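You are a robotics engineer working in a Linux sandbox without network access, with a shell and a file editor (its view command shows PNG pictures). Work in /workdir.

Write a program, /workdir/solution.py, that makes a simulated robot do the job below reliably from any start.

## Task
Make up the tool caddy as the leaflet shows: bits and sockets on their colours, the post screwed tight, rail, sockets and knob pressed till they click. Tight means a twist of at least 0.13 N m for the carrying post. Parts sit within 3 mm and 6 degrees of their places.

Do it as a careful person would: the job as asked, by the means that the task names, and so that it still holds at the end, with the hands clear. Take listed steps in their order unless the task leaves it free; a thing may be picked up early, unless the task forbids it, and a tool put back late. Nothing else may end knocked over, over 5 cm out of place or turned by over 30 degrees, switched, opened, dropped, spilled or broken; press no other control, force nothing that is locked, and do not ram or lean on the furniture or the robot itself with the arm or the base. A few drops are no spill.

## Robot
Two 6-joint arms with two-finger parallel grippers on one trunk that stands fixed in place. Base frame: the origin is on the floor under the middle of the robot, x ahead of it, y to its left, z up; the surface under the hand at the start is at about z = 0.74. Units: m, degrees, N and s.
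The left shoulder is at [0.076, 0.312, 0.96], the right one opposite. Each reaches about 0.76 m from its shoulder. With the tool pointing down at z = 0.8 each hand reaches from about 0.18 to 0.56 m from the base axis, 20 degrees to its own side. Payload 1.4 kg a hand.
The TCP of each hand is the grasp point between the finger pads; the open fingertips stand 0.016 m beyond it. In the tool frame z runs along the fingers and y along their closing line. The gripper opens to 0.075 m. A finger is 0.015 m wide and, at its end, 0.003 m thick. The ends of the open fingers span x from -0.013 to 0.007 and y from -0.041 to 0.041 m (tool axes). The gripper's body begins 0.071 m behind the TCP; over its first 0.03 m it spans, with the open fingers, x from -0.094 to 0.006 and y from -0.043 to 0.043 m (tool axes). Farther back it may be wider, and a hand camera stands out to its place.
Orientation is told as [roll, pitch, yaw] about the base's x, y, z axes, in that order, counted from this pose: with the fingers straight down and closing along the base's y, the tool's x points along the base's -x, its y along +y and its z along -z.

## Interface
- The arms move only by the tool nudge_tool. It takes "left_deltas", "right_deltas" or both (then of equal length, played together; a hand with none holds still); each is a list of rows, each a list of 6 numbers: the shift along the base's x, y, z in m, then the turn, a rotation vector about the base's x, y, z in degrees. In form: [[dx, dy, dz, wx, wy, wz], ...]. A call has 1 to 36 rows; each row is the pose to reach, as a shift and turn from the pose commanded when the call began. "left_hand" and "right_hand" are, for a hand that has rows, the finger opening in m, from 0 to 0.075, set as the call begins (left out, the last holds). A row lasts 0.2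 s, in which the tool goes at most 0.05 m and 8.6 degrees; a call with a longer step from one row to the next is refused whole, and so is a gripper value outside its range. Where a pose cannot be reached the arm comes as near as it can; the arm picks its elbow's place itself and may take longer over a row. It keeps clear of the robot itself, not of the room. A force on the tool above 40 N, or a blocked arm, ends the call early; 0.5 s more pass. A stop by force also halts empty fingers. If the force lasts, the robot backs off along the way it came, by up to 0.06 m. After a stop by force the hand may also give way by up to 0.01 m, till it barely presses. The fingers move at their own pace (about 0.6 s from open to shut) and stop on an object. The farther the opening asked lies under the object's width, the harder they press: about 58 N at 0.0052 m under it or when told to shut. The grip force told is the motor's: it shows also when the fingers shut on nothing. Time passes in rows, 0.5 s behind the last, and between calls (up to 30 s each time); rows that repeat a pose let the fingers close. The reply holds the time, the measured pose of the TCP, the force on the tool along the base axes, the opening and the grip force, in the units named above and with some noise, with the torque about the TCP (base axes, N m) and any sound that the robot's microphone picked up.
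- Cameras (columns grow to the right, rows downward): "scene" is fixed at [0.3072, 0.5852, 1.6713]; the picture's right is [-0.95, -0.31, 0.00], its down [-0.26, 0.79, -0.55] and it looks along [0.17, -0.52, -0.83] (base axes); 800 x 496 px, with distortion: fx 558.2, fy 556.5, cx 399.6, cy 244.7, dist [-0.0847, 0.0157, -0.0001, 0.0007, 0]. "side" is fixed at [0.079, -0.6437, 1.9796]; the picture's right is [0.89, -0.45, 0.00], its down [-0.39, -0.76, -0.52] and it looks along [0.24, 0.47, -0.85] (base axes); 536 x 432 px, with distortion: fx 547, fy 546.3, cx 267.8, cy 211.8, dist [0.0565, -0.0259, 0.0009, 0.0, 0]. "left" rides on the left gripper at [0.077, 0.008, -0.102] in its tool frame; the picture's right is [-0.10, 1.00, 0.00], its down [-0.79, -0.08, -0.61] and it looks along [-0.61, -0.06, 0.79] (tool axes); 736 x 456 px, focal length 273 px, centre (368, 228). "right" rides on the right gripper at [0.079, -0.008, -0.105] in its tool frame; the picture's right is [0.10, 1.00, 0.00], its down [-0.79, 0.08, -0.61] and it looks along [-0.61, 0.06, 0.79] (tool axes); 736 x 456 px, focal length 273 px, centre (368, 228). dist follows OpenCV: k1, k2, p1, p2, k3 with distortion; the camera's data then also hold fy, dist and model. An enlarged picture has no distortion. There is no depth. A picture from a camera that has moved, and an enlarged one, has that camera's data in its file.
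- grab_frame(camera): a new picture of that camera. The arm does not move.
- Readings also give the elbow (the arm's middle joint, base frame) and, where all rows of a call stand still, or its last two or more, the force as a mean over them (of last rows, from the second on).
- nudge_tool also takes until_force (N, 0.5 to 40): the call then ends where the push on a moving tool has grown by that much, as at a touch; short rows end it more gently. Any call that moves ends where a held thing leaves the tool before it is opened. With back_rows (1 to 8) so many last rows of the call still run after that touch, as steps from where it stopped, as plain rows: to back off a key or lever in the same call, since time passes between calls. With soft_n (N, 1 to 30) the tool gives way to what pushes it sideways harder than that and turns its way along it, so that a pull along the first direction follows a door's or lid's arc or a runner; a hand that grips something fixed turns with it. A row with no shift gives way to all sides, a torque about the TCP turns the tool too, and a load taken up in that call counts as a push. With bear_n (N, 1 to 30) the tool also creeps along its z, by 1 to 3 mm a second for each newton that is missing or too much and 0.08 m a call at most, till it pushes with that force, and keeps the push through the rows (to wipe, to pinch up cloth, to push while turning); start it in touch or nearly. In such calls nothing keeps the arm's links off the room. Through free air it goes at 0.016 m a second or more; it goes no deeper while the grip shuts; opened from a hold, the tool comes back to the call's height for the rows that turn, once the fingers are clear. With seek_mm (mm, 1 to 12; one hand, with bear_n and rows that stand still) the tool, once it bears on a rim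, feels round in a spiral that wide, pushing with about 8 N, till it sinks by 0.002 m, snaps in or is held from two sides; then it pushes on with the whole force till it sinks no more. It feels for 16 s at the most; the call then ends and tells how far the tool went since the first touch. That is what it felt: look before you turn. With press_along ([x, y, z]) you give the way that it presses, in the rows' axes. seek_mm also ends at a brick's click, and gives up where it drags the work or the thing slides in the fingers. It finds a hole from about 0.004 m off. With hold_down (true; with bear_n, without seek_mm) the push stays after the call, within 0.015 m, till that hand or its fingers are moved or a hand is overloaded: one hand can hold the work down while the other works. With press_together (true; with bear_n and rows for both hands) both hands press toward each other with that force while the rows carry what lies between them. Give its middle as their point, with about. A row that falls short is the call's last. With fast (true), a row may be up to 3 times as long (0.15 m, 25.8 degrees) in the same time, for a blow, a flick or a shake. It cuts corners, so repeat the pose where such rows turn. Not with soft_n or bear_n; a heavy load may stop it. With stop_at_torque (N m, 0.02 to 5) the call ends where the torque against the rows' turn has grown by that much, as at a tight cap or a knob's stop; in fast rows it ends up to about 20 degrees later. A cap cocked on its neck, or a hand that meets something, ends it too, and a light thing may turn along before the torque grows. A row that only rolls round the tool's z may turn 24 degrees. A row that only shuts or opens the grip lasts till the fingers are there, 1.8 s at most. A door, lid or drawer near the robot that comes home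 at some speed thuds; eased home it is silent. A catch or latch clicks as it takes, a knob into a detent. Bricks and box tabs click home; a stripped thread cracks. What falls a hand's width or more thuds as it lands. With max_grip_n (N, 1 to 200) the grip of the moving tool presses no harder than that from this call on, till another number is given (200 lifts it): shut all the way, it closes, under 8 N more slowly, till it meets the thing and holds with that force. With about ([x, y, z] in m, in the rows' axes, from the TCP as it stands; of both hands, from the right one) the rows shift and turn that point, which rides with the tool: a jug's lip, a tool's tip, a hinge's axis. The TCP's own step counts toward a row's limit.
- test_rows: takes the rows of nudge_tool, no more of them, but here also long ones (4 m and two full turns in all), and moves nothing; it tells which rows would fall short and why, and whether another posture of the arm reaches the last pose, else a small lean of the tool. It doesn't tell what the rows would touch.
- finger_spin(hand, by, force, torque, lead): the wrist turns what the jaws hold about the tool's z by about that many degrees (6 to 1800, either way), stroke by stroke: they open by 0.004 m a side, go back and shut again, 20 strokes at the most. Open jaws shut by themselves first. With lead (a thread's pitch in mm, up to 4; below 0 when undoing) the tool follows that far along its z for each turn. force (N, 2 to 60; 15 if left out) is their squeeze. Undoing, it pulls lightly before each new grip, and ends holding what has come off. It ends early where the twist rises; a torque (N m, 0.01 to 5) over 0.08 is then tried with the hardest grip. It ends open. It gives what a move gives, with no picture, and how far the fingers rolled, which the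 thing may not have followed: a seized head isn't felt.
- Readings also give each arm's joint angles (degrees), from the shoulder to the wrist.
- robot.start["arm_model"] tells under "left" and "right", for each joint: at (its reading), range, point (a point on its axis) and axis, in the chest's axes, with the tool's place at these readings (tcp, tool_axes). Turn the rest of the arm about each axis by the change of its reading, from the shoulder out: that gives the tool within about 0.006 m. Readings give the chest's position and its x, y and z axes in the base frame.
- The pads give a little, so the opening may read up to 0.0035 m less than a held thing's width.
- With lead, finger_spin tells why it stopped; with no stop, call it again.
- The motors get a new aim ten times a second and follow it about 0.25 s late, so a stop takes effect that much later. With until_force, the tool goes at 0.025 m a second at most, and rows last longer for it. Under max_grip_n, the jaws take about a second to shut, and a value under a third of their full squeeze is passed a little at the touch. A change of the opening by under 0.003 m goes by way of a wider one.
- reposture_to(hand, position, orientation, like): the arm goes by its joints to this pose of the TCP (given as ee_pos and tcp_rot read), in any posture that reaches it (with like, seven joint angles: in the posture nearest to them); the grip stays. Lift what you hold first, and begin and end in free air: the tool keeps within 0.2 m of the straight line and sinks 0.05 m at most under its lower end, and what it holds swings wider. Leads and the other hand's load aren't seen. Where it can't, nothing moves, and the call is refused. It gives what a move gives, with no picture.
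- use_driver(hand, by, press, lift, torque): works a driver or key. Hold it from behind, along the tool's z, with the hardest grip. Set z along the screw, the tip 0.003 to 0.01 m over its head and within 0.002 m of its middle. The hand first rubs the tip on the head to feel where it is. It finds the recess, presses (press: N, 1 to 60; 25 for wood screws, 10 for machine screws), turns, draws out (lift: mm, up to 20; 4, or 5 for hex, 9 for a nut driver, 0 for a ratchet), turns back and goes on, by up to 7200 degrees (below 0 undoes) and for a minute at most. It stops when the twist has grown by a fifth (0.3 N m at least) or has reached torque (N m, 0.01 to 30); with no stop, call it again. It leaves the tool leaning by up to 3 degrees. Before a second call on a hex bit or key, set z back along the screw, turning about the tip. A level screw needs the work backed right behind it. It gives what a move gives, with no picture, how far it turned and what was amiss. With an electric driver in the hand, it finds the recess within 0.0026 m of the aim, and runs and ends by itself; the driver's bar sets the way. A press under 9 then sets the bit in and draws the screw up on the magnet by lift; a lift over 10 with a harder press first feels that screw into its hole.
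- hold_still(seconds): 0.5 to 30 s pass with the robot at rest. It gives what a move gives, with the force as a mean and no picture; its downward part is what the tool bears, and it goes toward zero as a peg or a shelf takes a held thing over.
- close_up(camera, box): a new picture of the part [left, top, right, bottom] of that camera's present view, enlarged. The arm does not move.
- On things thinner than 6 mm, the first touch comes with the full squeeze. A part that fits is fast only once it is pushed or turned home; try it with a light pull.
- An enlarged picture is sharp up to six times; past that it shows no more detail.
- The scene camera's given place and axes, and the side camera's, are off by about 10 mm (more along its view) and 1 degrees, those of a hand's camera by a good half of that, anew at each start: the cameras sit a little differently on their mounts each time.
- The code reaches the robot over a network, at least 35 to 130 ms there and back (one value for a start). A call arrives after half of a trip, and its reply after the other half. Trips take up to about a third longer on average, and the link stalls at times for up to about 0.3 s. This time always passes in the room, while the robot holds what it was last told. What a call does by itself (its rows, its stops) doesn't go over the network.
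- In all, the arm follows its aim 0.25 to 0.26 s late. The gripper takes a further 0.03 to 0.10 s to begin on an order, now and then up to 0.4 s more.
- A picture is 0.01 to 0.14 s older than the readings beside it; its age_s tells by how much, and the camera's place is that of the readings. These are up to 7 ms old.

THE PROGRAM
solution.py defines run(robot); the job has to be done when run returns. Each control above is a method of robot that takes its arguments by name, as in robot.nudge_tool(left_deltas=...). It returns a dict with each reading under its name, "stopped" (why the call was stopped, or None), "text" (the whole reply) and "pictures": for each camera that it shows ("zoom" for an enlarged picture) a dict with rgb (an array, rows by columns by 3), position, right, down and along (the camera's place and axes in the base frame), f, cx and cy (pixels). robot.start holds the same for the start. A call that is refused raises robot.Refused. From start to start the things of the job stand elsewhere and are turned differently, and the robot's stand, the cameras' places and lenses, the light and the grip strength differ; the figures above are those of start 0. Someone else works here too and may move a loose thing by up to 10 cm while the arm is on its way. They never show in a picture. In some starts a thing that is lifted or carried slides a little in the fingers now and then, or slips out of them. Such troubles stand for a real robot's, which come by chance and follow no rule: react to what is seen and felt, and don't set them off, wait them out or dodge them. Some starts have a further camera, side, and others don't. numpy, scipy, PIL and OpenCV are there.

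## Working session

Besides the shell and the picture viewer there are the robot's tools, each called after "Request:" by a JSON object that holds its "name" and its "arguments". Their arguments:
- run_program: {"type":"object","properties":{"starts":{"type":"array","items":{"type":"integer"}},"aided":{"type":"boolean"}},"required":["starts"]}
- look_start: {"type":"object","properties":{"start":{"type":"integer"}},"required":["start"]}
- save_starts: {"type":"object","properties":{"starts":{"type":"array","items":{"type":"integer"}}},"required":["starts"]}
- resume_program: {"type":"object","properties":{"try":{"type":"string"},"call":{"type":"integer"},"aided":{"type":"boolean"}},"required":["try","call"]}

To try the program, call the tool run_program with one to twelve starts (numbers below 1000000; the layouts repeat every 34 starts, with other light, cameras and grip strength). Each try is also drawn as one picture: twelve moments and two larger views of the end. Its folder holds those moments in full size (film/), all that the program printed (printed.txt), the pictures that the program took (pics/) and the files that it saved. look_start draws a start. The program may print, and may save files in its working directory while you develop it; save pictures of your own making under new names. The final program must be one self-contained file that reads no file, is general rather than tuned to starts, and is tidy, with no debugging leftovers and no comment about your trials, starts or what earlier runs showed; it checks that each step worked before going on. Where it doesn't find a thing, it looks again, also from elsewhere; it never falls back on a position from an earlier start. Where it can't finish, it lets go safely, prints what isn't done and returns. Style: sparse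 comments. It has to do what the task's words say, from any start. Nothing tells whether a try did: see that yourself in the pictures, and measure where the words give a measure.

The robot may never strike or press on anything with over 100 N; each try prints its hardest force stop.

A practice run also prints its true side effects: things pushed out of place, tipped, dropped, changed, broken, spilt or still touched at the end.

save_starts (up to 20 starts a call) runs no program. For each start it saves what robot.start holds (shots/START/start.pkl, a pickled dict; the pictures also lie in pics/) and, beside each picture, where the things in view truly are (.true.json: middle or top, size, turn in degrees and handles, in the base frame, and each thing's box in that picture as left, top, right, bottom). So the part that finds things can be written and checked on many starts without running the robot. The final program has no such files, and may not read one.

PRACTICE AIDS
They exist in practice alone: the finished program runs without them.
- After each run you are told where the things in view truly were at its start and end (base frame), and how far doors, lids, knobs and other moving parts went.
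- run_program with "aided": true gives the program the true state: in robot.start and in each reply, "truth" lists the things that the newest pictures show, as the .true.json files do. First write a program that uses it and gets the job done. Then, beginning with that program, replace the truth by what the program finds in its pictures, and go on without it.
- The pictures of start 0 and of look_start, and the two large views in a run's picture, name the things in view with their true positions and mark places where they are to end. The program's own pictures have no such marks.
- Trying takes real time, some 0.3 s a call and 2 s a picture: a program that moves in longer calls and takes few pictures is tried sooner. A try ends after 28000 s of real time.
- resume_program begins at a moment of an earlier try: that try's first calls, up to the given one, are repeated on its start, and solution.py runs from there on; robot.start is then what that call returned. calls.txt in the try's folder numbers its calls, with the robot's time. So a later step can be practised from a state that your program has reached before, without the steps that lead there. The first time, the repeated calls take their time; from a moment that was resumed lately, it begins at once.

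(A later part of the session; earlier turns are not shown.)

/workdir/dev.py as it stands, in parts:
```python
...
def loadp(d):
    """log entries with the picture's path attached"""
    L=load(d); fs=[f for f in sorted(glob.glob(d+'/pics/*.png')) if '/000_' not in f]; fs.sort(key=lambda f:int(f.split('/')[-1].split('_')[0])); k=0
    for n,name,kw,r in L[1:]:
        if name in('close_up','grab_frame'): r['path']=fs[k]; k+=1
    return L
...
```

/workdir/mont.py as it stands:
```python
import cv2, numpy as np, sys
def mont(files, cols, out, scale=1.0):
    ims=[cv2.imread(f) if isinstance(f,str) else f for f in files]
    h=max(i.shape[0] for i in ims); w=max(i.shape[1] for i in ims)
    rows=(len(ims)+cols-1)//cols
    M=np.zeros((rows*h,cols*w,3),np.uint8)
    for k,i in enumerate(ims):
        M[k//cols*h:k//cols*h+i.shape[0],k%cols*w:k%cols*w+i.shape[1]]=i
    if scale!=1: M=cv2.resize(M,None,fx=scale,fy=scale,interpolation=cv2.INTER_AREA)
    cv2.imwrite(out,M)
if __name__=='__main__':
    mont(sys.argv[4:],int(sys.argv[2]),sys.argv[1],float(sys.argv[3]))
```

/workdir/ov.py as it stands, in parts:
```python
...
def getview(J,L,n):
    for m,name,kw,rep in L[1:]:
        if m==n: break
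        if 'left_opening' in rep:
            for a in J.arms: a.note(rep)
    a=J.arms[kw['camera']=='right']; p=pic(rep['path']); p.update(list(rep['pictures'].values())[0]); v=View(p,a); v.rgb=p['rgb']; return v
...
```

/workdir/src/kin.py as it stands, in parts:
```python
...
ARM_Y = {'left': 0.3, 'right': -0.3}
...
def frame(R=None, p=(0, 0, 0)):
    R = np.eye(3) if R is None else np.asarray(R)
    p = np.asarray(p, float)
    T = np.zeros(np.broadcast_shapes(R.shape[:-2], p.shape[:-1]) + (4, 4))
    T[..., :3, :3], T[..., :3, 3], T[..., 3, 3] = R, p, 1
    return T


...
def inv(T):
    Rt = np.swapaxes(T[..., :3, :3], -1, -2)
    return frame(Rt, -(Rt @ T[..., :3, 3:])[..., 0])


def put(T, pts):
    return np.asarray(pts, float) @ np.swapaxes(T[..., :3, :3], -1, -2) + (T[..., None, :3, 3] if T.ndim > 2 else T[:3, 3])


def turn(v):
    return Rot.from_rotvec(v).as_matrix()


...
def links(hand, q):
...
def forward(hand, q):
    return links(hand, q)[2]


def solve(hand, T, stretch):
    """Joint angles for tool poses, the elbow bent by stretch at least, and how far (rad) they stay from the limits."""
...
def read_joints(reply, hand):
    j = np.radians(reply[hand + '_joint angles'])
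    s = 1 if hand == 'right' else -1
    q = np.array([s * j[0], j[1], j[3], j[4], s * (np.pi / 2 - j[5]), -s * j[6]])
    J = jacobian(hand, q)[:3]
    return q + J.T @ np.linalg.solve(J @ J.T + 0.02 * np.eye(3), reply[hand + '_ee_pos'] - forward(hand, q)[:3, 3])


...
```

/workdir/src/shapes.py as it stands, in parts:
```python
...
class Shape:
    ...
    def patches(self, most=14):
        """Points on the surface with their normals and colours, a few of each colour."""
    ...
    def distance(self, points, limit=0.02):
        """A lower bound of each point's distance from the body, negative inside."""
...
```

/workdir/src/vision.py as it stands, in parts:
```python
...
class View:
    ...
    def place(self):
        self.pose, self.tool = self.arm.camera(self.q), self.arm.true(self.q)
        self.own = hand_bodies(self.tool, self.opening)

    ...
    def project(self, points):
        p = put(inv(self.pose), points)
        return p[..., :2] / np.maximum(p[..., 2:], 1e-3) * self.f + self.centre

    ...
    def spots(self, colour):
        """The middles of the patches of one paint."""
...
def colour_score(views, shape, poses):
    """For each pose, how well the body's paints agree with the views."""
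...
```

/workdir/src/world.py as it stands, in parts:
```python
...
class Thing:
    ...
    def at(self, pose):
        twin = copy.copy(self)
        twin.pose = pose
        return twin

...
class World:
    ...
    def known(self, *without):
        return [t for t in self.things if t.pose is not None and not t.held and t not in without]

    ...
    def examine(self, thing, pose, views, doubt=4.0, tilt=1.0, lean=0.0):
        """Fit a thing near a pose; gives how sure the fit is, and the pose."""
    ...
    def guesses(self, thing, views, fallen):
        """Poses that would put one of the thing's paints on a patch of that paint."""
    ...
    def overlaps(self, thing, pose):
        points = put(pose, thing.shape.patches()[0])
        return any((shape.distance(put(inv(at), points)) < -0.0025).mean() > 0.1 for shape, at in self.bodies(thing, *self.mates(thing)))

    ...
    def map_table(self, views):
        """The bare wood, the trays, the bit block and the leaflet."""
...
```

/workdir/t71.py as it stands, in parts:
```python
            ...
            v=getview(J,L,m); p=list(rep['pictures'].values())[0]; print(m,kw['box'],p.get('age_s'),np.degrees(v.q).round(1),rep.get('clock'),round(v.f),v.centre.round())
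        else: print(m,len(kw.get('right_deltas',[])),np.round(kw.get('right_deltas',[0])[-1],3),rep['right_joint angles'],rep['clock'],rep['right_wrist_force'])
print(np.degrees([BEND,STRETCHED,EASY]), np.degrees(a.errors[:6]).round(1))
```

```bash
cd /workdir; cat t51.py | head -30; cat t40.py | head -20
```

```text
from t33 import *
def restock(dr,a,b,name):
    J=at(dr,a); W=J.world; L=loadp(dr)
    V=[getview(J,L,e[0]) for e in L[1:] if a<e[0]<=b and 'path' in e[3]]
    p=[p for p in W.parts if p.name==name][0]; p.handled=True; p.origin=p.pose if p.pose is not None else W.base.pose; p.last=p.origin; p.pose=None
    W.take_stock(V); return J,p
if __name__=='__main__':
    J,p=restock('runs/043_start151',410,453,'yellow socket'); W,arms=J.world,J.arms; print(p.pose.round(3))
    pickle.dump([t.pose for t in W.things],open('p151.pkl','wb'))
    for st in (.2,.4527):
        arms[1].stretch=st
        s=plan_step(W,p,arms); print(s and (s.merit,s.arm.hand,s.final,s.grasp[:3,2:].T.round(3),s.opening))
        holds=Holds(p); relief,bare=Relief(W.known()),Relief(W.known(p))
        m=pick_options(p,holds,arms,relief,bare,False)[0]; print([(i,round(m[1,i],1)) for i in np.flatnonzero(m[1]>-500)])
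from bench import *
import shapes, vision
J,V,T=survey_of('runs/037_start143'); W=World(); W.base.pose=J.world.base.pose
wm.log=lambda *a:None
W.take_stock(V); s=W.sockets[2]; print(s.pose); s.pose=None
P=W.guesses(s,V,False); m=colour_score(V,s.shape,P); d=np.linalg.norm(P[:,:2,3]-(0.326,-0.316),axis=1)
for k in np.argsort(-m)[:10]: print(P[k,:3,3].round(3),m[k].round(2),d[k].round(3))
print(len(P)); k=d.argmin(); print('near',P[k,:3,3].round(3),m[k],d[k])
print(W.find(s,V))
sure,pose=W.examine(s,frame(None,(0.326,-0.316,0.74)),V); print(sure,pose[:3,3],W.overlaps(s,pose),W.floor(pose[None,:3,3]))
for t in W.known(): print(t.name,t.pose[:3,3].round(3),round(np.degrees(yaw_of(t.pose))))
```

```bash
cd /workdir; cat > t75.py <<'E'
from t33 import *
import world as wm
dr='runs/049_start192'
J=at(dr,383); W=J.world; L=loadp(dr); s=W.knob
V=[getview(J,L,e[0]) for e in L[1:] if 413<e[0]<=452 and 'path' in e[3]]
was=s.pose; s.pose=None; W.map_table(V)
P=W.guesses(s,V,False); m=colour_score(V,s.shape,P)
for k in np.argsort(-m)[:8]:
    sure,pose=W.examine(s,P[k],V); pts=put(pose,s.shape.patches()[0])
    print(P[k,:3,3].round(3),m[k].round(2),round(sure,2),pose[:3,3].round(3),[(t.name,f.round(2)) for t in W.known(s) for f in [(t.shape.distance(put(inv(t.pose),pts))<-.0025).mean()] if f>0])
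print(len(P),[t.pose[:3,3].round(3) for t in W.trays], W.leaflet.pose[:3,3])
for x in (.61,.62,.63):
    p=frame(None,(x,-.3,.744)); sure,pose=W.examine(s,p,V); print(x,round(sure,2),pose[:3,3].round(3),colour_score(V,s.shape,pose[None]),W.overlaps(s,pose))
E
python3 t75.py; grep -n -A22 "    def spots" src/vision.py;  grep -n -A16 "^def colour_score" src/vision.py; grep -n -A16 "^def likeness" src/vision.py
```

```text
[ 0.598 -0.297  0.744] 0.64 0.51 [ 0.598 -0.298  0.749] []
[ 0.591 -0.285  0.744] 0.45 0.06 [ 0.598 -0.288  0.744] []
[ 0.45  -0.171  0.744] 0.11 0.02 [ 0.461 -0.167  0.743] [('rail', np.float64(0.06))]
[0.463 0.267 0.757] 0.09 0.05 [0.471 0.271 0.758] []
[ 0.554 -0.297  0.744] 0.09 0.0 [ 0.556 -0.299  0.744] []
[0.58  0.415 0.744] 0.07 0.01 [0.568 0.419 0.744] [('holder', np.float64(0.06))]
[0.807 0.056 0.74 ] 0.07 0.04 [0.806 0.049 0.741] [('leaflet', np.float64(0.8))]
[0.78  0.265 0.74 ] 0.06 0.04 [0.779 0.273 0.739] [('leaflet', np.float64(0.76))]
29 [array([0.544, 0.322, 0.74 ]), array([ 0.495, -0.253,  0.74 ])] [0.706 0.12  0.74 ]
0.61 0.5 [ 0.598 -0.298  0.749] [0.6232] False
0.62 0.11 [ 0.608 -0.297  0.744] [0.518] False
0.63 0.01 [ 0.63  -0.296  0.744] [0.1788] False
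101:    def spots(self, colour):
102-        """The middles of the patches of one paint."""
103-        if colour not in self.blobs:
104-            mask = (likeness(self.image[::2, ::2], colour) > 0.6) & (self.clear[::2, ::2] > 0)
105-            _, _, stats, middles = cv2.connectedComponentsWithStats(mask.astype(np.uint8))
106-            order = 1 + np.argsort(-stats[1:, 4])[:12]
107-            self.blobs[colour] = 2 * middles[order[stats[order, 4] >= 4]] + 0.5
108-        return self.blobs[colour]
109-
110-    def cast(self, bodies, rays):
111-        depth, colour = np.full(len(rays), np.inf), np.full(len(rays), -1)
112-        for shape, pose in bodies:
113-            d, c = shape.cast(put(inv(pose), self.eye), rays @ pose[:3, :3])
114-            colour = np.where(d < depth, c, colour)
115-            depth = np.minimum(d, depth)
116-        return depth, colour
117-
118-
119-def outline(view, shape, pose, others, count):
120-    """Points on the edges of a body that the view should show, with the colours on their two sides."""
121-    front = shape.planes[:, :3] @ put(inv(pose), view.eye) + shape.planes[:, 3] > 0
122-    a, b = front[shape.faces[:, 0]], front[shape.faces[:, 1]]
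123-    edges = np.flatnonzero(((a != b) | (a & b & shape.sharp)) & (shape.trust[shape.owner] > 0))
240:def colour_score(views, shape, poses):
241-    """For each pose, how well the body's paints agree with the views."""
242-    points, normals, colours = shape.patches()
243-    world, facing = put(poses, points), normals @ np.swapaxes(poses[:, :3, :3], 1, 2)
244-    hits, seen = np.zeros((2,) + world.shape[:2], np.float32)
245-    for view in views:
246-        k = np.flatnonzero(view.shows(view.project(put(poses, shape.middle[None])[:, 0]), -300 * shape.radius / 0.1))
247-        if len(k):
248-            uv, to_eye = view.project(world[k]), view.eye - world[k]
249-            slant = (facing[k] * to_eye).sum(-1) / np.linalg.norm(to_eye, axis=-1)
250-            weight = view.sees(uv) * np.clip(2.5 * slant - 0.4, 0, 1)
251-            hits[k] += weight * likeness(view.sample(uv), colours)
252-            seen[k] += weight
253-    groups = (colours[:, None] == np.unique(colours)).astype(np.float32)
254-    hits, seen = hits @ groups, seen @ groups
255-    return np.exp(np.log((hits + 0.3) / (seen + 1) + 0.05).mean(1)) - 0.05
256-
23:def likeness(rgb, colour):
24-    """How well each pixel of an array of rows passes for a paint, from 0 to 1."""
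25-    h, s, v = np.moveaxis(cv2.cvtColor(rgb.astype(np.float32), cv2.COLOR_RGB2HSV), -1, 0)
26-    h0, h1, s0, s1, v0, v1 = RANGES[colour].T
27-    off_hue = abs((h - (h0 + h1) / 2 + 180) % 360 - 180) - (h1 - h0) / 2
28-    miss = (off_hue / (1.5 + 0.1 * (h1 - h0)), np.maximum(s0 - s, s - s1) / 0.05, np.maximum(v0 - v, v - v1) / 12)
29-    return np.exp(-0.5 * sum(np.maximum(m, 0) ** 2 for m in miss))
30-
31-
32-def balanced(image, gains):
33-    """Scale the colour channels, but leave burnt-out ones at the top."""
34-    levels = np.arange(256)[:, None]
35-    table = np.maximum(levels * gains, 255 - 5 * (255 - levels) * np.maximum(gains, 1))
36-    return cv2.LUT(image, np.clip(table, 0, 255).round().astype(np.uint8)[:, None])
37-
38-
39-def neutral_gains(views):
```

```bash
cd /workdir; cat > t76.py <<'E'
from t33 import *
dr='runs/049_start192'
J=at(dr,383); W=J.world; L=loadp(dr); s=W.knob
P=frame(None,(.598,-.298,.744))
for n in (374,412,455,519,560,562,605):
    v=getview(J,L,n); e=[e for e in L[1:] if e[0]==n][0]; e0=[e for e in L[1:] if e[0]==n-1][0]
    print(n,e[2]['box'],v.image.shape,v.project(put(P,s.shape.middle)[None]).round(),v.spots(s.keys[0])[:1],round(v.f),e[3]['right_joint angles'],e0[3]['right_joint angles'], pic(e[3]['path']).get('age_s'))
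E
python3 t76.py; grep -n -A22 "^class View" src/vision.py
```

```text
50:class View:
51-    """A hand camera's picture with the posture it was taken in."""
52-
53-    def __init__(self, picture, arm):
54-        self.image = balanced(cv2.GaussianBlur(np.asarray(picture['rgb'], np.uint8), (0, 0), 0.7), arm.gains)
55-        self.f, self.centre = picture['f'], np.array([picture['cx'], picture['cy']])
56-        self.size = np.array(self.image.shape[1::-1])
57-        self.arm, self.opening = arm, arm.opening
58-        self.q = solve(arm.hand, camera_pose(picture) @ inv(arm.mount), 0)[0]
59-        self.place()
60-        self.clear = np.ones(self.image.shape[:2], np.uint8)
61-        for shape, pose in self.own:
62-            for points in shape.solids:
63-                points = put(inv(self.pose) @ pose, points)
64-                if points[:, 2].min() > 0.005:
65-                    cv2.fillConvexPoly(self.clear, cv2.convexHull(self.project(put(self.pose, points)).astype(np.int32)), 0)
66-        self.clear = cv2.erode(self.clear, np.ones((9, 9), np.uint8))
67-        self.blobs = {}
68-
69-    def place(self):
70-        self.pose, self.tool = self.arm.camera(self.q), self.arm.true(self.q)
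71-        self.own = hand_bodies(self.tool, self.opening)
72-Traceback (most recent call last):
  File "/workdir/t76.py", line 7, in <module>
    print(n,e[2]['box'],v.image.shape,v.project(put(P,s.shape.middle)[None]).round(),v.spots(s.keys[0])[:1],round(v.f),e[3]['right_joint angles'],e0[3]['right_joint angles'], pic(e[3]['path']).get('age_s'))
                                                                                                                       ~~~~^^^^^^^^^^^^^^^^^^^^^^
KeyError: 'right_joint angles'
```

```bash
cd /workdir; sed -i "s/e\[3\]\['right_joint angles'\],e0/np.degrees(v.q).round(1),np.degrees(load_torques('right',v.q)*J.arms[1].errors[12:18]).round(1),e0/" t76.py; python3 t76.py; grep -n "    tip" runs/049_start192/dbg.txt | head; python3 - <<'E'
from t33 import *
J=at('runs/049_start192',383)
for a in J.arms: print(np.degrees(a.errors[:6]).round(1), (a.errors[6:9]*1e3).round(1), np.degrees(a.errors[9:18]).round(2),(a.errors[18:21]*1e3).round(1), np.degrees(a.errors[21:]).round(2))
E
```

```text
374 [232, 66, 504, 235] (456, 736, 3) [[365. 226.]] [[365.2581 274.137 ]] 736 [ 2.2 55.  61.3 34.1 -0.4  0.1] [0.  0.5 0.1 0.4 0.  0. ] [2.2, 55.0, 0.0, 61.5, 34.0, 90.4, 0.0] 0.094
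412 [226, 43, 526, 229] (456, 736, 3) [[376. 243.]] [[417.8861 343.6516]] 669 [  3.4  58.2  53.7  44.  -14.7 -38.7] [0.  0.5 0.1 0.3 0.1 0. ] [3.4, 58.2, 0.0, 53.7, 43.8, 104.7, 38.7] 0.11
455 [250, 7, 547, 190] (456, 736, 3) [[379. 235.]] [[190.3248 429.1334]] 676 [-0.5 62.9 38.9 55.5 19.4 60.3] [ 0.   0.5  0.1  0.3 -0.1  0. ] [-0.5, 63.0, 0.0, 39.2, 55.5, 70.6, -60.3] 0.115
519 [221, 44, 518, 227] (456, 736, 3) [[359. 237.]] [[348.7906 317.6959]] 676 [ 1.3 56.  58.5 36.8  7.3 19.2] [ 0.   0.5  0.1  0.4 -0.1  0. ] [1.3, 56.0, 0.0, 58.7, 36.7, 82.7, -19.3] 0.104
560 [227, 56, 507, 230] (456, 736, 3) [[373. 246.]] [[389.4885 287.9357]] 715 [  3.2  55.9  59.5  36.4  -8.1 -18.9] [0.  0.5 0.1 0.4 0.1 0. ] [3.2, 55.8, 0.0, 59.6, 36.3, 98.1, 18.9] 0.105
562 [212, 30, 522, 222] (456, 736, 3) [[433. 211.]] [[342.0654 355.3661]] 648 [ 0.3 65.9 38.9 50.2 14.5 39.6] [ 0.   0.6  0.1  0.3 -0.1  0. ] [0.3, 65.9, 0.0, 38.9, 50.1, 75.5, -39.6] 0.113
605 [204, 0, 490, 177] (456, 736, 3) [[405. 291.]] [[573.5719 440.9361]] 702 [  4.5  63.8  39.2  57.1 -20.5 -60.2] [0.  0.5 0.1 0.3 0.2 0. ] [4.5, 63.5, 0.0, 39.6, 56.6, 110.5, 60.2] 0.094
63: 135    tip -0.2
101: 221    tip 0.2
111: 240    tip -0.3
130: 267    tip 0.2
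363: 862    tip 0.3
374: 886    tip -0.4
390: 912    tip 0.4
409: 938    tip 0.2
433: 967    tip 0.4
454: 995    tip 0.3
[-1.8  0.2  0.2 -1.4 -0.2 -1.8] [-2.9 -3.1 -7.3] [ 0.24 -0.27 -0.04  0.    0.04  0.01  0.43  1.35  0.  ] [-1.2  1.2  1.5] [ 0.13 -0.67  0.  ]
[-1.3 -0.9  1.1  6.4 -0.1 -0.8] [ 0.1 -0.7  6.7] [-0.09  0.12  0.13  0.    0.04  0.02  0.67  1.12  0.  ] [ 1.2 -1.2  0.8] [ 0.16  0.03 -0.  ]
```

```bash
cd /workdir; cat > t77.py <<'E'
from t33 import *
from mont import mont
dr='runs/049_start192'
J=at(dr,383); W=J.world; L=loadp(dr); s=W.knob
s.pose=frame(None,(.598,-.298,.744)); ims=[]
for n in (374,412,455,605,416,420):
    v=getview(J,L,n); im=v.image[:,:,::-1].copy()
    for t in (s,*W.trays,*W.sockets):
        for sol in t.shape.solids:
            p=put(t.pose,sol)
            if put(inv(v.pose),p)[:,2].min()>.01: cv2.polylines(im,[cv2.convexHull(v.project(p).astype(np.int32))],True,(0,255,0),1)
    ims.append(im)
    e0=[e for e in L[1:] if e[0]==n-1][0]; print(n,e0[3]['right_wrist_force'],e0[3]['right_wrist_torque'],len(e0[2]['right_deltas']), e0[3]['text'][:150].replace('\n',' | '))
mont(ims,3,'o.png',.55)
E
python3 t77.py; grep -A1 "take .* right" runs/049_start192/dbg.txt | grep -v "^--" | cut -c1-90 | tail -16
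```

```text
374 [-5.8, -1.4, -0.7] [0.02, -0.03, -0.03] 8 clock: 566.9 | left_ee_pos: [0.2674, 0.4464, 0.9568] | left_tcp_rot: [0.7, 1.3, 38.7] | left_wrist_force: [0.5, 0.7, 0.1] | left_wrist_torque: [0.01, -0.03, 0
412 [-6.4, -0.8, -0.9] [-0.03, -0.07, -0.01] 8 clock: 610.8 | left_ee_pos: [0.2669, 0.4478, 0.9572] | left_tcp_rot: [0.6, 1.6, 38.5] | left_wrist_force: [0.7, 0.7, 0.2] | left_wrist_torque: [0.0, 0.02, 0.0
455 [-7.3, 0.1, 0.3] [-0.01, -0.03, -0.05] 10 clock: 660.6 | left_ee_pos: [0.2723, 0.4492, 0.9568] | left_tcp_rot: [0.6, 1.2, 38.6] | left_wrist_force: [0.7, 0.7, 0.2] | left_wrist_torque: [-0.03, -0.03, 
605 [-6.8, -0.8, 0.4] [-0.02, -0.03, 0.01] 1 clock: 834.4 | left_ee_pos: [0.2695, 0.4486, 0.9574] | left_tcp_rot: [0.6, 1.3, 38.7] | left_wrist_force: [0.6, 0.7, 0.6] | left_mean force: [0.7, 0.37, 0.3] | 
416 [2.2, -0.8, -0.2] [-0.01, 0.03, -0.01] 4 clock: 615.9 | left_ee_pos: [0.267, 0.4478, 0.9572] | left_tcp_rot: [0.6, 1.6, 38.5] | left_wrist_force: [0.5, 1.3, -0.4] | left_wrist_torque: [0.0, 0.02, 0.0
420 [-0.7, 0.4, -0.2] [0.0, 0.02, 0.01] 4 clock: 621.0 | left_ee_pos: [0.2669, 0.4477, 0.9571] | left_tcp_rot: [0.6, 1.6, 38.5] | left_wrist_force: [0.6, 0.9, 1.1] | left_wrist_torque: [0.02, 0.02, 0.
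 600 take knob right -1.7 final tilt 23 [ 0.597 -0.296  0.745]
 603    still moving
 705 take knob right -2.8 final tilt 23 [ 0.6   -0.292  0.747]
 708    sight 0.00 [ 2.4 -3.1  0.1  0.   0.   0. ]
 846 take rail right -5.3 staging tilt 8 [ 0.498 -0.176  0.744]
 849    sight 0.71 [-0.8 -0.3  0.4  0.  -0.4  0.4]
 894 take red socket right -2.2 final tilt 30 [ 0.613 -0.215  0.744]
 898    sight 0.87 [ 0.4  0.6  0.4 -0.  -0.  -0. ]
 923 take orange socket right -1.7 final tilt 23 [ 0.392 -0.326  0.744]
 927    sight 0.79 [-2.8  2.1  0.6 -0.   0.   0. ]
 954 take yellow socket right -0.9 final tilt 0 [ 0.49  -0.311  0.745]
 958    sight 0.79 [ 0.2  1.6  0.4 -0.   0.  -0. ]
 980 take green socket right -1.3 final tilt 0 [ 0.307 -0.286  0.74 ]
 984    sight 0.66 [-4.2  0.4  0.3 -0.  -0.   0. ]
1012 take blue socket right -0.5 final tilt 0 [ 0.321 -0.17   0.742]
1016    sight 0.68 [-2.2 -1.2 -0.4 -0.  -0.  -0. ]
```

View /workdir/o.png

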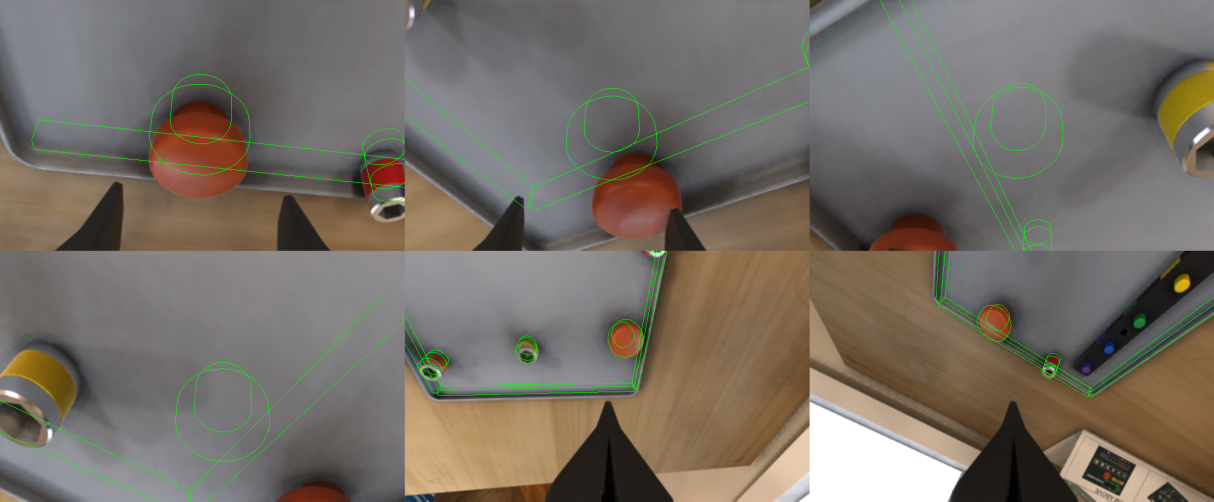

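```bash
cd /workdir; cat > t78.py <<'E'
from t33 import *
dr='runs/049_start192'
J=at(dr,383); W=J.world; L=loadp(dr); s=W.knob
P=frame(None,(.598,-.298,.744))
for n in (374,412,455,519,560,562,605,708):
    v=getview(J,L,n); sp=v.spots(s.keys[0])
    if not len(sp): continue
    uv=sp[0]; q0=v.q.copy(); out=[]
    for j in (1,2,3):
        best=(1e9,)
        for d in np.radians(np.arange(-25,25,.25)):
            v.q=q0.copy(); v.q[j]+=d; v.place(); best=min(best,(np.linalg.norm(v.project(put(P,s.shape.middle+(0,0,.004))[None])[0]-uv),np.degrees(d)))
        out.append((j,round(best[0]),round(float(best[1]),1)))
    v.q=q0; v.place()
    print(n,np.degrees(q0).round(),out, v.tool[:3,3].round(3), np.array(links('right',q0)[0]).round(2)[1:].ravel())
for e in L[1:]:
    if e[0] in (848,897,926,957,983): print(e[0],e[3]['right_wrist_force'],e[3]['right_joint angles'])
    if e[0] in (453,454): print(e[0],[l for l in e[3]['text'].split('\n') if not l.startswith('left')])
E
python3 t78.py; ls runs/049_start192/film | head -30
```

```text
374 [ 2. 55. 61. 34. -0.  0.] [(1, 5, 0.8), (2, 5, 1.0), (3, 4, 1.8)] [ 0.591 -0.296  0.814] [ 0.3  -0.29  1.11  0.54 -0.28  1.06  0.58 -0.28  0.99]
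412 [  3.  58.  54.  44. -15. -39.] [(1, 25, 2.5), (2, 4, 3.0), (3, 19, 5.2)] [ 0.591 -0.299  0.819] [ 0.3  -0.29  1.1   0.55 -0.27  1.06  0.58 -0.27  1.  ]
455 [-0. 63. 39. 56. 19. 60.] [(1, 96, 6.5), (2, 2, 8.5), (3, 94, 11.5)] [ 0.61  -0.302  0.845] [ 0.32 -0.3   1.08  0.57 -0.3   1.09  0.6  -0.3   1.02]
519 [ 1. 56. 59. 37.  7. 19.] [(1, 4, 1.8), (2, 13, 2.0), (3, 22, 3.5)] [ 0.594 -0.296  0.818] [ 0.3  -0.29  1.11  0.55 -0.29  1.06  0.58 -0.29  1.  ]
560 [  3.  56.  60.  36.  -8. -19.] [(1, 16, 0.8), (2, 13, 0.8), (3, 8, 1.8)] [ 0.592 -0.295  0.815] [ 0.3  -0.29  1.11  0.54 -0.27  1.06  0.58 -0.27  0.99]
562 [ 0. 66. 39. 50. 15. 40.] [(1, 50, 3.7), (2, 7, 5.0), (3, 43, 7.8)] [ 0.614 -0.299  0.819] [ 0.32 -0.3   1.07  0.57 -0.3   1.06  0.6  -0.3   1.  ]
605 [  5.  64.  39.  57. -21. -60.] [(1, 121, 4.5), (2, 55, 6.5), (3, 21, 10.2)] [ 0.602 -0.295  0.835] [ 0.32 -0.28  1.08  0.57 -0.26  1.08  0.59 -0.26  1.01]
708 [ 3. 57. 56. 37. -1. -1.] [(1, 29, 2.2), (2, 28, 2.8), (3, 26, 5.0)] [ 0.6   -0.29   0.823] [ 0.3  -0.29  1.11  0.55 -0.28  1.07  0.59 -0.27  1.  ]
453 ['clock: 658.0', 'right_ee_pos: [0.2931, -0.4524, 0.9534]', 'right_tcp_rot: [-0.4, -6.8, -32.5]', 'right_wrist_force: [1.4, -0.8, 0.7]', 'right_wrist_torque: [-0.02, 0.04, 0.03]', 'right_opening: 0.0', 'right_grasp_force: 40.0', 'right_joint angles: [-32.9, 5.0, 0.0, 104.6, 63.6, 90.3, -0.5]', 'right_elbow: [0.0985, -0.3211, 1.225]', 'chest position: [-0.0002, -0.0001, 0.9599]', 'chest axes: [[1.0, 0.0, 0.0], [0.0, 1.0, 0.0], [0.0, 0.0, 1.0]]']
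454 ['clock: 660.6', 'right_ee_pos: [0.6401, -0.2857, 0.8534]', 'right_tcp_rot: [-11.6, -27.1, 66.5]', 'right_wrist_force: [-7.3, 0.1, 0.3]', 'right_wrist_torque: [-0.01, -0.03, -0.05]', 'right_opening: 0.0539', 'right_grasp_force: 0.6', 'right_joint angles: [-0.5, 63.0, 0.0, 39.2, 55.5, 70.6, -60.3]', 'right_elbow: [0.3154, -0.3007, 1.0756]', "right joints allow a turn about the tool's z of: [20.0, -50.0]", 'chest position: [-0.0002, -0.0001, 0.9599]', 'chest axes: [[1.0, 0.0, 0.0], [0.0, 1.0, 0.0], [0.0, 0.0, 1.0]]']
848 [-5.4, -1.2, -0.7] [16.8, 51.7, 0.0, 67.7, 45.9, 91.6, 16.0]
897 [-2.4, -0.3, -0.3] [10.8, 54.7, 0.0, 62.0, 26.1, 94.6, 7.3]
926 [-0.5, -0.4, -0.1] [-2.9, 13.8, 0.0, 126.7, 9.1, 88.3, -5.1]
957 [0.1, -0.6, -0.9] [0.5, 52.9, 0.0, 63.3, 56.6, 90.3, -1.7]
983 [0.7, 0.3, 0.2] [12.4, 14.3, 0.0, 128.0, 30.5, 90.3, -40.1]
00_0s.png
01_51s.png
02_117s.png
03_190s.png
04_297s.png
05_454s.png
06_734s.png
07_913s.png
08_1124s.png
09_1385s.png
10_1702s.png
11_2012s.png
```

View /workdir/runs/049_start192/film.png

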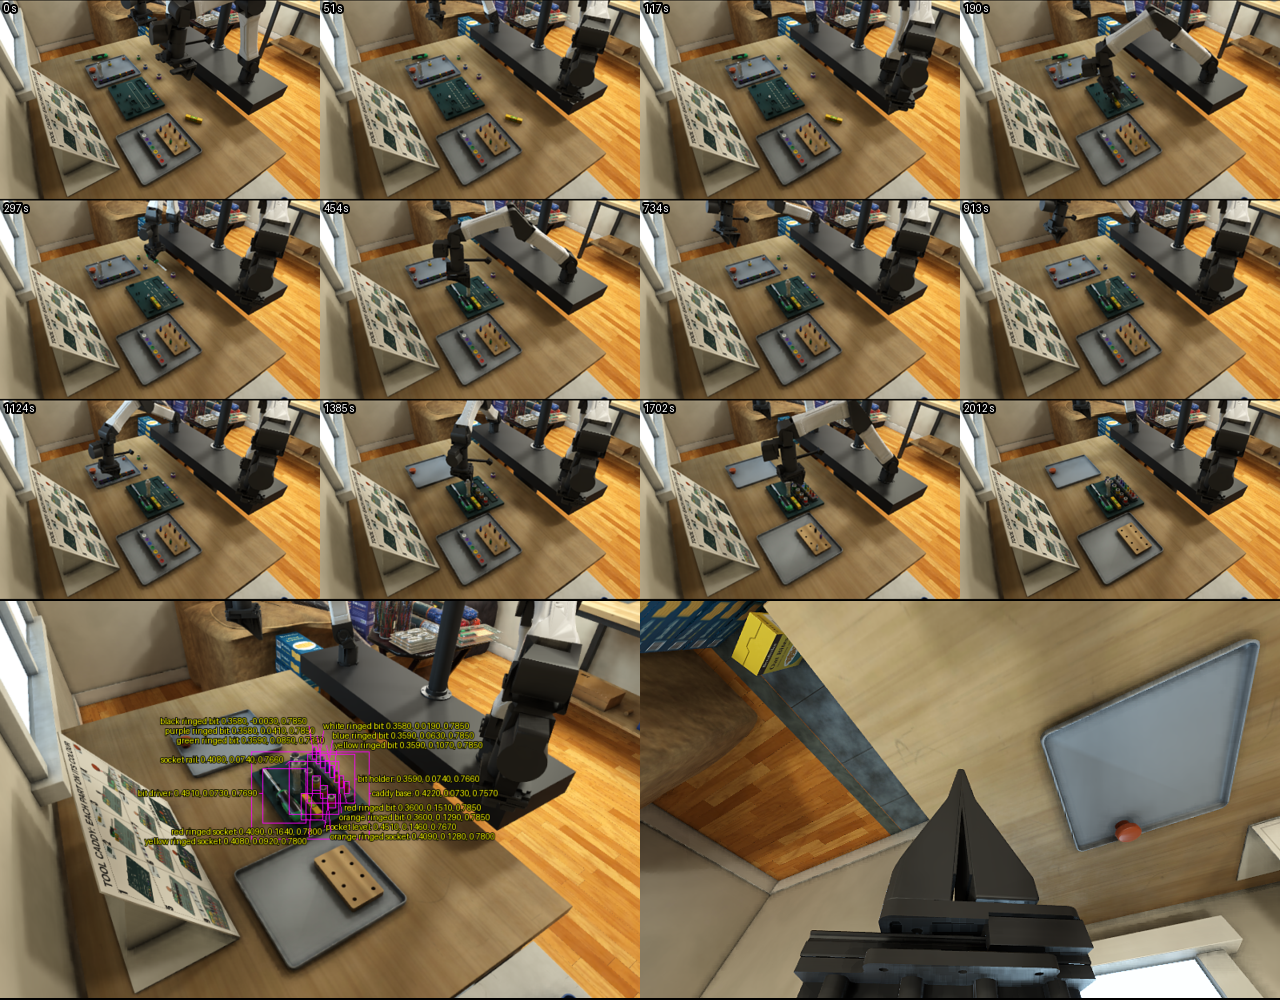

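```bash
cd /workdir; grep -n "BEND\|EASY\|STRETCHED" src/kin.py | head; cat > t79.py <<'E'
from t33 import *
dr='runs/049_start192'
L=loadp(dr)
for e in L[1:]:
    if e[0] in (*range(371,378),411,413,453,454,456,*range(559,564),*range(601,607)) and 'right_ee_pos' in e[3]:
        r=np.array(e[2].get('right_deltas',[[0]*6])); print(e[0],e[3]['clock'],len(r),r[-1].round(3),e[3]['right_ee_pos'],e[3]['right_joint angles'],e[3]['right_wrist_force'])
    elif e[0] in (374,412,455,603,605): print(e[0],{k:v for k,v in e[3].items() if k!='path'})
E
python3 t79.py | cut -c1-260
```

```text
6:UPPER, FORE, BEND = 0.264, np.hypot(0.245, 0.06), np.arctan2(0.06, 0.245)
8:STRETCHED, EASY = 0.2, 0.45
111:    a3 = e + BEND
371 562.4 1 [0 0 0 0 0 0] [0.2936, -0.4523, 0.9561] [-33.0, 4.9, 0.0, 104.1, 64.1, 90.0, -0.4] [0.7, -0.5, 0.0]
372 564.8 1 [0 0 0 0 0 0] [0.2937, -0.4522, 0.9561] [-33.0, 4.9, 0.0, 104.1, 64.1, 90.0, -0.4] [-0.5, -0.1, 0.4]
373 566.9 8 [  0.337   0.171  -0.122  -6.706 -22.887  34.524] [0.6222, -0.2796, 0.8248] [2.2, 55.0, 0.0, 61.5, 34.0, 90.4, 0.0] [-5.8, -1.4, -0.7]
374 {'stopped': None, 'text': '2.70 times; it has an f, cx and cy of its own', '2.70 times; it has an f, cx and cy of its own': '', 'truth': [{'name': 'caddy base', 'centre': [0.422, 0.073, 0.757], 'size': [0.25, 0.196, 0.034], 'yaw': -91.0, 'tilt': 0, 'foot_t
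375 568.1 2 [ 0.014 -0.002 -0.006 -0.004 -1.115  0.025] [0.6442, -0.2811, 0.8275] [2.0, 58.9, 0.0, 54.4, 34.8, 90.4, -0.5] [7.0, 0.7, 0.3]
376 569.1 2 [-0.006 -0.    -0.007  0.145  1.03  -0.168] [0.6386, -0.2821, 0.8205] [1.9, 59.1, 0.0, 55.2, 35.2, 90.2, -0.5] [2.9, 0.3, -0.9]
377 569.8 1 [-0.002  0.001 -0.002  0.045 -0.053 -0.143] [0.6341, -0.2815, 0.8128] [1.9, 59.2, 0.0, 56.5, 34.6, 90.2, -0.5] [2.1, 0.5, -0.3]
411 610.8 8 [  0.333   0.173  -0.123  -8.76  -20.281  -5.656] [0.6221, -0.2818, 0.8286] [3.4, 58.2, 0.0, 53.7, 43.8, 104.7, 38.7] [-6.4, -0.8, -0.9]
412 {'stopped': None, 'text': '2.45 times; it has an f, cx and cy of its own', '2.45 times; it has an f, cx and cy of its own': '', 'truth': [{'name': 'caddy base', 'centre': [0.422, 0.073, 0.757], 'size': [0.25, 0.196, 0.034], 'yaw': -91.0, 'tilt': 0, 'foot_t
413 612.5 4 [-0.023 -0.001  0.113  0.003  0.03   0.   ] [0.6024, -0.2805, 0.9366] [3.8, 52.6, 0.0, 39.5, 64.2, 104.9, 38.9] [5.9, 0.0, 1.0]
453 658.0 1 [0 0 0 0 0 0] [0.2931, -0.4524, 0.9534] [-32.9, 5.0, 0.0, 104.6, 63.6, 90.3, -0.5] [1.4, -0.8, 0.7]
454 660.6 10 [  0.336   0.172  -0.127  -1.949 -23.173  94.818] [0.6401, -0.2857, 0.8534] [-0.5, 63.0, 0.0, 39.2, 55.5, 70.6, -60.3] [-7.3, 0.1, 0.3]
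455 {'stopped': None, 'text': '2.48 times; it has an f, cx and cy of its own', '2.48 times; it has an f, cx and cy of its own': '', 'truth': [{'name': 'caddy base', 'centre': [0.422, 0.073, 0.757], 'size': [0.25, 0.196, 0.034], 'yaw': -91.0, 'tilt': 0, 'foot_t
456 662.4 4 [-0.036  0.001  0.109  0.005  0.047  0.   ] [0.593, -0.2813, 0.9372] [-0.2, 53.1, 0.0, 37.7, 70.8, 70.2, -60.2] [4.5, -0.8, 1.2]
559 782.1 8 [  0.336   0.173  -0.125  -7.74  -21.82   14.415] [0.6226, -0.2781, 0.8256] [3.2, 55.8, 0.0, 59.6, 36.3, 98.1, 18.9] [-5.2, -0.6, -0.6]
561 784.3 7 [ 0.017 -0.005  0.    -8.191 -0.301 59.512] [0.6452, -0.2829, 0.8299] [0.3, 65.9, 0.0, 38.9, 50.1, 75.5, -39.6] [-6.6, 0.2, -1.1]
563 785.9 4 [-0.038  0.     0.108  0.005  0.05   0.   ] [0.6054, -0.2828, 0.9382] [0.2, 52.0, 0.0, 40.3, 63.0, 75.3, -39.9] [6.4, 0.1, 1.3]
601 831.4 1 [0 0 0 0 0 0] [0.2921, -0.4523, 0.9528] [-32.9, 4.9, 0.0, 104.9, 63.5, 90.5, -0.3] [0.4, -0.2, 0.6]
602 833.5 8 [  0.333   0.175  -0.126  -9.536 -18.293 -25.688] [0.6384, -0.277, 0.8592] [4.5, 62.6, 0.0, 38.6, 56.5, 110.5, 60.2] [-7.3, -1.1, 2.6]
603 {'stopped': None, 'text': '2.57 times; it has an f, cx and cy of its own', '2.57 times; it has an f, cx and cy of its own': '', 'truth': [{'name': 'caddy base', 'centre': [0.422, 0.073, 0.757], 'size': [0.25, 0.196, 0.034], 'yaw': -91.0, 'tilt': 0, 'foot_t
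604 834.4 1 [0. 0. 0. 0. 0. 0.] [0.6323, -0.2776, 0.8449] [4.5, 63.5, 0.0, 39.6, 56.6, 110.5, 60.2] [-6.8, -0.8, 0.4]
605 {'stopped': None, 'text': '2.57 times; it has an f, cx and cy of its own', '2.57 times; it has an f, cx and cy of its own': '', 'truth': [{'name': 'caddy base', 'centre': [0.422, 0.073, 0.757], 'size': [0.25, 0.196, 0.034], 'yaw': -91.0, 'tilt': 0, 'foot_t
606 836.0 4 [-0.035 -0.002  0.108  0.001  0.047  0.   ] [0.5923, -0.2812, 0.9337] [4.4, 53.3, 0.0, 38.1, 70.6, 110.5, 60.3] [7.6, 0.7, 0.8]
```

```bash
cd /workdir; cat > t80.py <<'E'
from t33 import *
R=[]
for dr in sorted(glob.glob('runs/04[3579]_*')):
    try: L=loadp(dr)
    except Exception as e: continue
    st=L[0] if isinstance(L[0],dict) else L[0][-1]
    C={h:forward(h,read_joints(st,h)) for h in ARM_Y}
    for i,(m,name,kw,rep) in enumerate(L[1:],1):
        for h in ARM_Y:
            if h+'_joint angles' not in rep: continue
            q=read_joints(rep,h)
            if name=='reposture_to' and kw['hand']==h: C[h]=forward(h,q)
            if h+'_deltas' in kw:
                r=np.array(kw[h+'_deltas']); o0=solve(h,C[h],0)[0]
                C[h]=frame(turn(np.radians(r[-1,3:]))@C[h][:3,:3],C[h][:3,3]+r[-1,:3])
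                if rep['stopped']: C[h]=forward(h,q); continue
                o=solve(h,C[h],0)[0]
                R.append((int(dr.split('start')[1]),m,h=='left',i+1<len(L) and L[i+1][1]=='close_up',bool(kw.get('fast')),len(r),*np.degrees(o),*np.degrees(q-o),*np.degrees(o-o0)))
R=np.array(R,float); np.save('osc.npy',R); print(R.shape)
K=R[R[:,3]>0]
for lo,hi in ((0,35),(35,45),(45,55),(55,65),(65,80),(80,100),(100,180)):
  for f in (0,1):
    k=K[(K[:,8]>=lo)&(K[:,8]<hi)&(K[:,4]==f)]
    if len(k): print(lo,hi,'fast' if f else 'slow',len(k),np.percentile(k[:,14],[0,2,10,50,90,98,100]).round(1))
for k in K[abs(K[:,14])>3.2]: print(k[:6].astype(int),k[6:12].round(),k[13:16].round(1),k[19:22].round())
E
python3 t80.py | head -70
```

```text
(20440, 24)
0 35 slow 11 [-3.6 -3.2 -1.8  0.3  2.6  2.7  2.7]
0 35 fast 6 [-3.9 -3.8 -3.3  0.7  3.1  3.8  4. ]
35 45 slow 105 [-3.6 -2.5 -1.6  0.   1.5  2.3  3.5]
35 45 fast 31 [-4.1 -3.4 -1.3  0.6  2.4  2.6  2.8]
45 55 slow 277 [-4.5 -3.4 -1.8 -0.2  1.4  2.2  2.7]
45 55 fast 81 [-4.2 -1.8 -1.1  0.3  1.8  2.1  2.6]
55 65 slow 323 [-7.8 -6.8 -2.2 -0.1  1.   1.6  2.7]
55 65 fast 101 [-1.6 -1.4 -0.6  0.2  1.3  2.5  3.5]
65 80 slow 439 [-6.5 -1.8 -0.9 -0.1  0.8  1.3  2.1]
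65 80 fast 580 [-3.7 -1.8 -0.9  0.1  0.9  1.6  2.2]
80 100 slow 546 [-2.8 -2.2 -0.8 -0.1  0.6  0.9  1.7]
80 100 fast 308 [-2.9 -2.1 -0.9  0.2  0.8  1.4  2.2]
100 180 slow 558 [-3.2 -2.6 -0.6 -0.1  0.5  0.8  1.1]
100 180 fast 661 [-4.2 -2.7 -0.7 -0.1  0.5  1.   1.7]
[171  81   1   1   1  12] [-30.  68.  45.  19.  10.   7.] [ 2.1 -4.2  1.9] [ 64. -59. -52.]
[172 121   1   1   1  11] [-16.  75.  35.  27. -17. -16.] [ 0.8 -3.9  2.3] [ 69. -69. -46.]
[174 447   0   1   1  10] [-8. 75. 33. 29.  4. -1.] [-2.2  4.  -2.3] [ 68. -70. -46.]
[174 618   0   1   0   4] [ 30.  67.  30.  81.  -5. -42.] [ 3.9 -3.6  1.7] [  0. -12.  12.]
[175 738   0   1   0   3] [  11.   41.   63.   62.  -11. -108.] [ 2.9 -7.8  6.3] [-0.  5. -5.]
[175 747   0   1   0   2] [  5.  37.  73.  50. -19. 108.] [ 1.3 -6.3  5.4] [ 0.  1. -1.]
[175 817   0   1   0   4] [  2.  43.  63.  63. -20. -92.] [ 2.5 -7.1  5.6] [ -0.  10. -10.]
[175 825   0   1   0   4] [-14.  39.  71.  45.  15.  74.] [ 1.  -4.5  3.5] [ 1.  8. -9.]
[175 917   0   1   0   4] [  3.  41.  66.  62. -21. -93.] [ 2.3 -6.5  5.2] [ -0.  10. -10.]
[175 921   0   1   0   4] [-11.  42.  65.  54. -10. -55.] [ 1.1 -4.1  3.1] [-0.  9. -9.]
[175 928   0   1   1   8] [-38.   1. 113.  47.   0.   3.] [-0.9 -3.2  1.8] [-48.  67. -15.]
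[175 957   0   1   0   4] [  3.  43.  64.  63. -21. -93.] [ 2.2 -6.2  5.2] [ -0.  10. -10.]
[175 961   0   1   0   4] [-11.  44.  62.  56. -10. -55.] [ 1.3 -4.7  3.3] [ -0.  10. -10.]
[ 175 1019    0    1    0    4] [  3.  43.  64.  63. -21. -93.] [ 2.3 -6.8  5.2] [ -0.  10. -10.]
[ 175 1023    0    1    0    4] [-11.  44.  62.  56. -10. -55.] [ 1.  -4.3  3.3] [ -0.  10. -10.]
[ 175 1030    0    1    1    7] [-24.  -1. 109.  56.   0.   3.] [ 0.3 -4.2  2.4] [-51.  65.  -7.]
[ 175 1032    0    1    1    6] [ 22.  -2. 111.  54.   0.   2.] [-0.1 -3.3  1.8] [-2.  2. -2.]
[ 175 1038    0    1    1    6] [14. 25. 78. 51.  0.  2.] [ 0.7 -3.7  1.8] [-5.  8. -3.]
[ 175 1057    0    1    0    4] [  3.  42.  65.  62. -21. -93.] [ 2.3 -6.8  5.8] [ -0.  10. -10.]
[ 175 1061    0    1    0    4] [-11.  43.  63.  55. -10. -55.] [ 1.  -4.   2.8] [-0. 10. -9.]
[ 175 1065    0    1    0    4] [-11.  49.  54.  53.  24.  36.] [ 0.4 -3.4  1.6] [ -0.  10. -10.]
[ 175 1095    0    1    0    4] [  3.  43.  64.  62. -21. -93.] [ 2.5 -7.1  5.8] [ -0.  10. -10.]
[ 175 1099    0    1    0    4] [-11.  43.  63.  55. -10. -55.] [ 0.5 -3.4  2.6] [ -0.  10. -10.]
[ 175 1423    0    1    0    4] [  3.  43.  64.  62. -21. -93.] [ 2.2 -6.4  5.3] [ -0.  10. -10.]
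[ 175 1434    0    1    1    7] [-24.  -1. 109.  56.   0.   3.] [-1.  -3.4  2. ] [-51.  65.  -7.]
[ 175 1436    0    1    1    6] [ 22.  -2. 111.  54.   0.   2.] [-0.2 -3.2  1.9] [-2.  2. -2.]
[ 175 1461    0    1    0    4] [  3.  43.  64.  63. -21. -93.] [ 2.7 -7.1  5.6] [ -0.  10. -10.]
[ 175 1465    0    1    0    4] [-11.  43.  63.  55. -10. -55.] [ 0.9 -4.1  3. ] [-0. 10. -9.]
[ 175 1472    0    1    1    8] [-38.   1. 113.  47.   0.   3.] [-0.9 -3.2  1.9] [-49.  69. -16.]
[ 175 1499    0    1    0    4] [  3.  43.  64.  63. -21. -93.] [ 2.4 -6.5  5.3] [ -0.  10. -10.]
[ 175 1507    0    1    0    4] [-10.  50.  53.  54.  24.  36.] [ 1.3 -4.5  2.4] [-0.  9. -9.]
[ 175 1561    0    1    0    4] [  3.  43.  64.  62. -21. -93.] [ 2.1 -6.4  5.2] [ -0.  10. -10.]
[ 175 1565    0    1    0    4] [-11.  43.  63.  55. -10. -55.] [ 0.8 -3.9  2.7] [-0. 10. -9.]
[ 175 1569    0    1    0    4] [-11.  50.  54.  54.  24.  36.] [ 0.6 -3.5  2.1] [-0. 10. -9.]
[ 175 1572    0    1    1    7] [-24.  -1. 109.  56.   0.   3.] [-0.5 -3.8  2.4] [-51.  65.  -7.]
[ 175 1599    0    1    0    4] [  3.  42.  65.  62. -21. -93.] [ 1.8 -5.6  4.4] [ -0.  10. -10.]
[ 175 1603    0    1    0    4] [-11.  43.  63.  55. -10. -55.] [ 0.7 -3.7  2.7] [-0. 10. -9.]
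[ 175 1607    0    1    0    4] [-11.  49.  54.  53.  24.  36.] [ 0.8 -3.3  1.4] [ -1.  10. -10.]
[ 175 1639    0    1    0    4] [  3.  43.  64.  63. -21. -93.] [ 2.6 -6.9  5.6] [ -0.  10. -10.]
[ 175 1643    0    1    0    4] [-11.  44.  62.  56. -10. -55.] [ 0.9 -3.9  2.9] [ -0.  10. -10.]
[ 175 1647    0    1    0    4] [-11.  50.  53.  54.  24.  36.] [ 1.1 -4.4  2.1] [ 0.  9. -9.]
[ 175 1701    0    1    0    4] [  3.  43.  63.  63. -21. -93.] [ 2.5 -7.   5.7] [ -0.  10. -10.]
[ 175 1705    0    1    0    4] [-11.  44.  62.  56. -10. -55.] [ 0.7 -3.6  2.6] [ -1.  10. -10.]
[ 175 1709    0    1    0    4] [-11.  50.  52.  54.  24.  36.] [ 0.2 -3.4  1.7] [ 0.  8. -9.]
[ 175 1712    0    1    1    7] [-24.  -1. 109.  56.   0.   3.] [-0.5 -3.3  2.3] [-51.  65.  -7.]
[ 175 1714    0    1    0    1] [-24.  -1. 109.  56.   0.   3.] [-0.6 -3.2  2.2] [0. 0. 0.]
[ 175 1741    0    1    0    4] [  3.  43.  63.  63. -21. -93.] [ 2.2 -6.6  5.1] [ -0.  10. -10.]
[ 175 1745    0    1    0    4] [-11.  44.  62.  56. -10. -55.] [ 0.9 -4.2  3. ] [ -1.  10. -10.]
[ 175 1749    0    1    0    4] [-11.  50.  53.  54.  24.  36.] [ 1.2 -4.5  2.3] [ 0.  9. -9.]
[ 175 1781    0    1    0    4] [  3.  43.  64.  62. -21. -93.] [ 2.4 -6.5  5.2] [ -0.  10. -10.]
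[ 175 1785    0    1    0    4] [-11.  43.  62.  55. -10. -55.] [ 0.6 -3.7  2.8] [ -0.  10. -10.]
[189 502   0   1   1   7] [ -16.   68.   36.   79.   -1. -115.] [ 0.8 -4.1  2.4] [ 41. -69.  27.]
[189 723   1   1   0   5] [-58.  58.  51.  52.  -4. -18.] [ 1.6 -3.5  1.7] [  3.  12. -15.]
[189 732   1   1   0   4] [-57.  57.  49.  55.  -5. -19.] [ 2.3 -3.3  1.6] [-2. -7.  9.]
[192 373   0   1   1   8] [ 2. 56. 58. 36. -0.  0.] [-0.6  3.5 -1.8] [ 51. -46. -29.]
```

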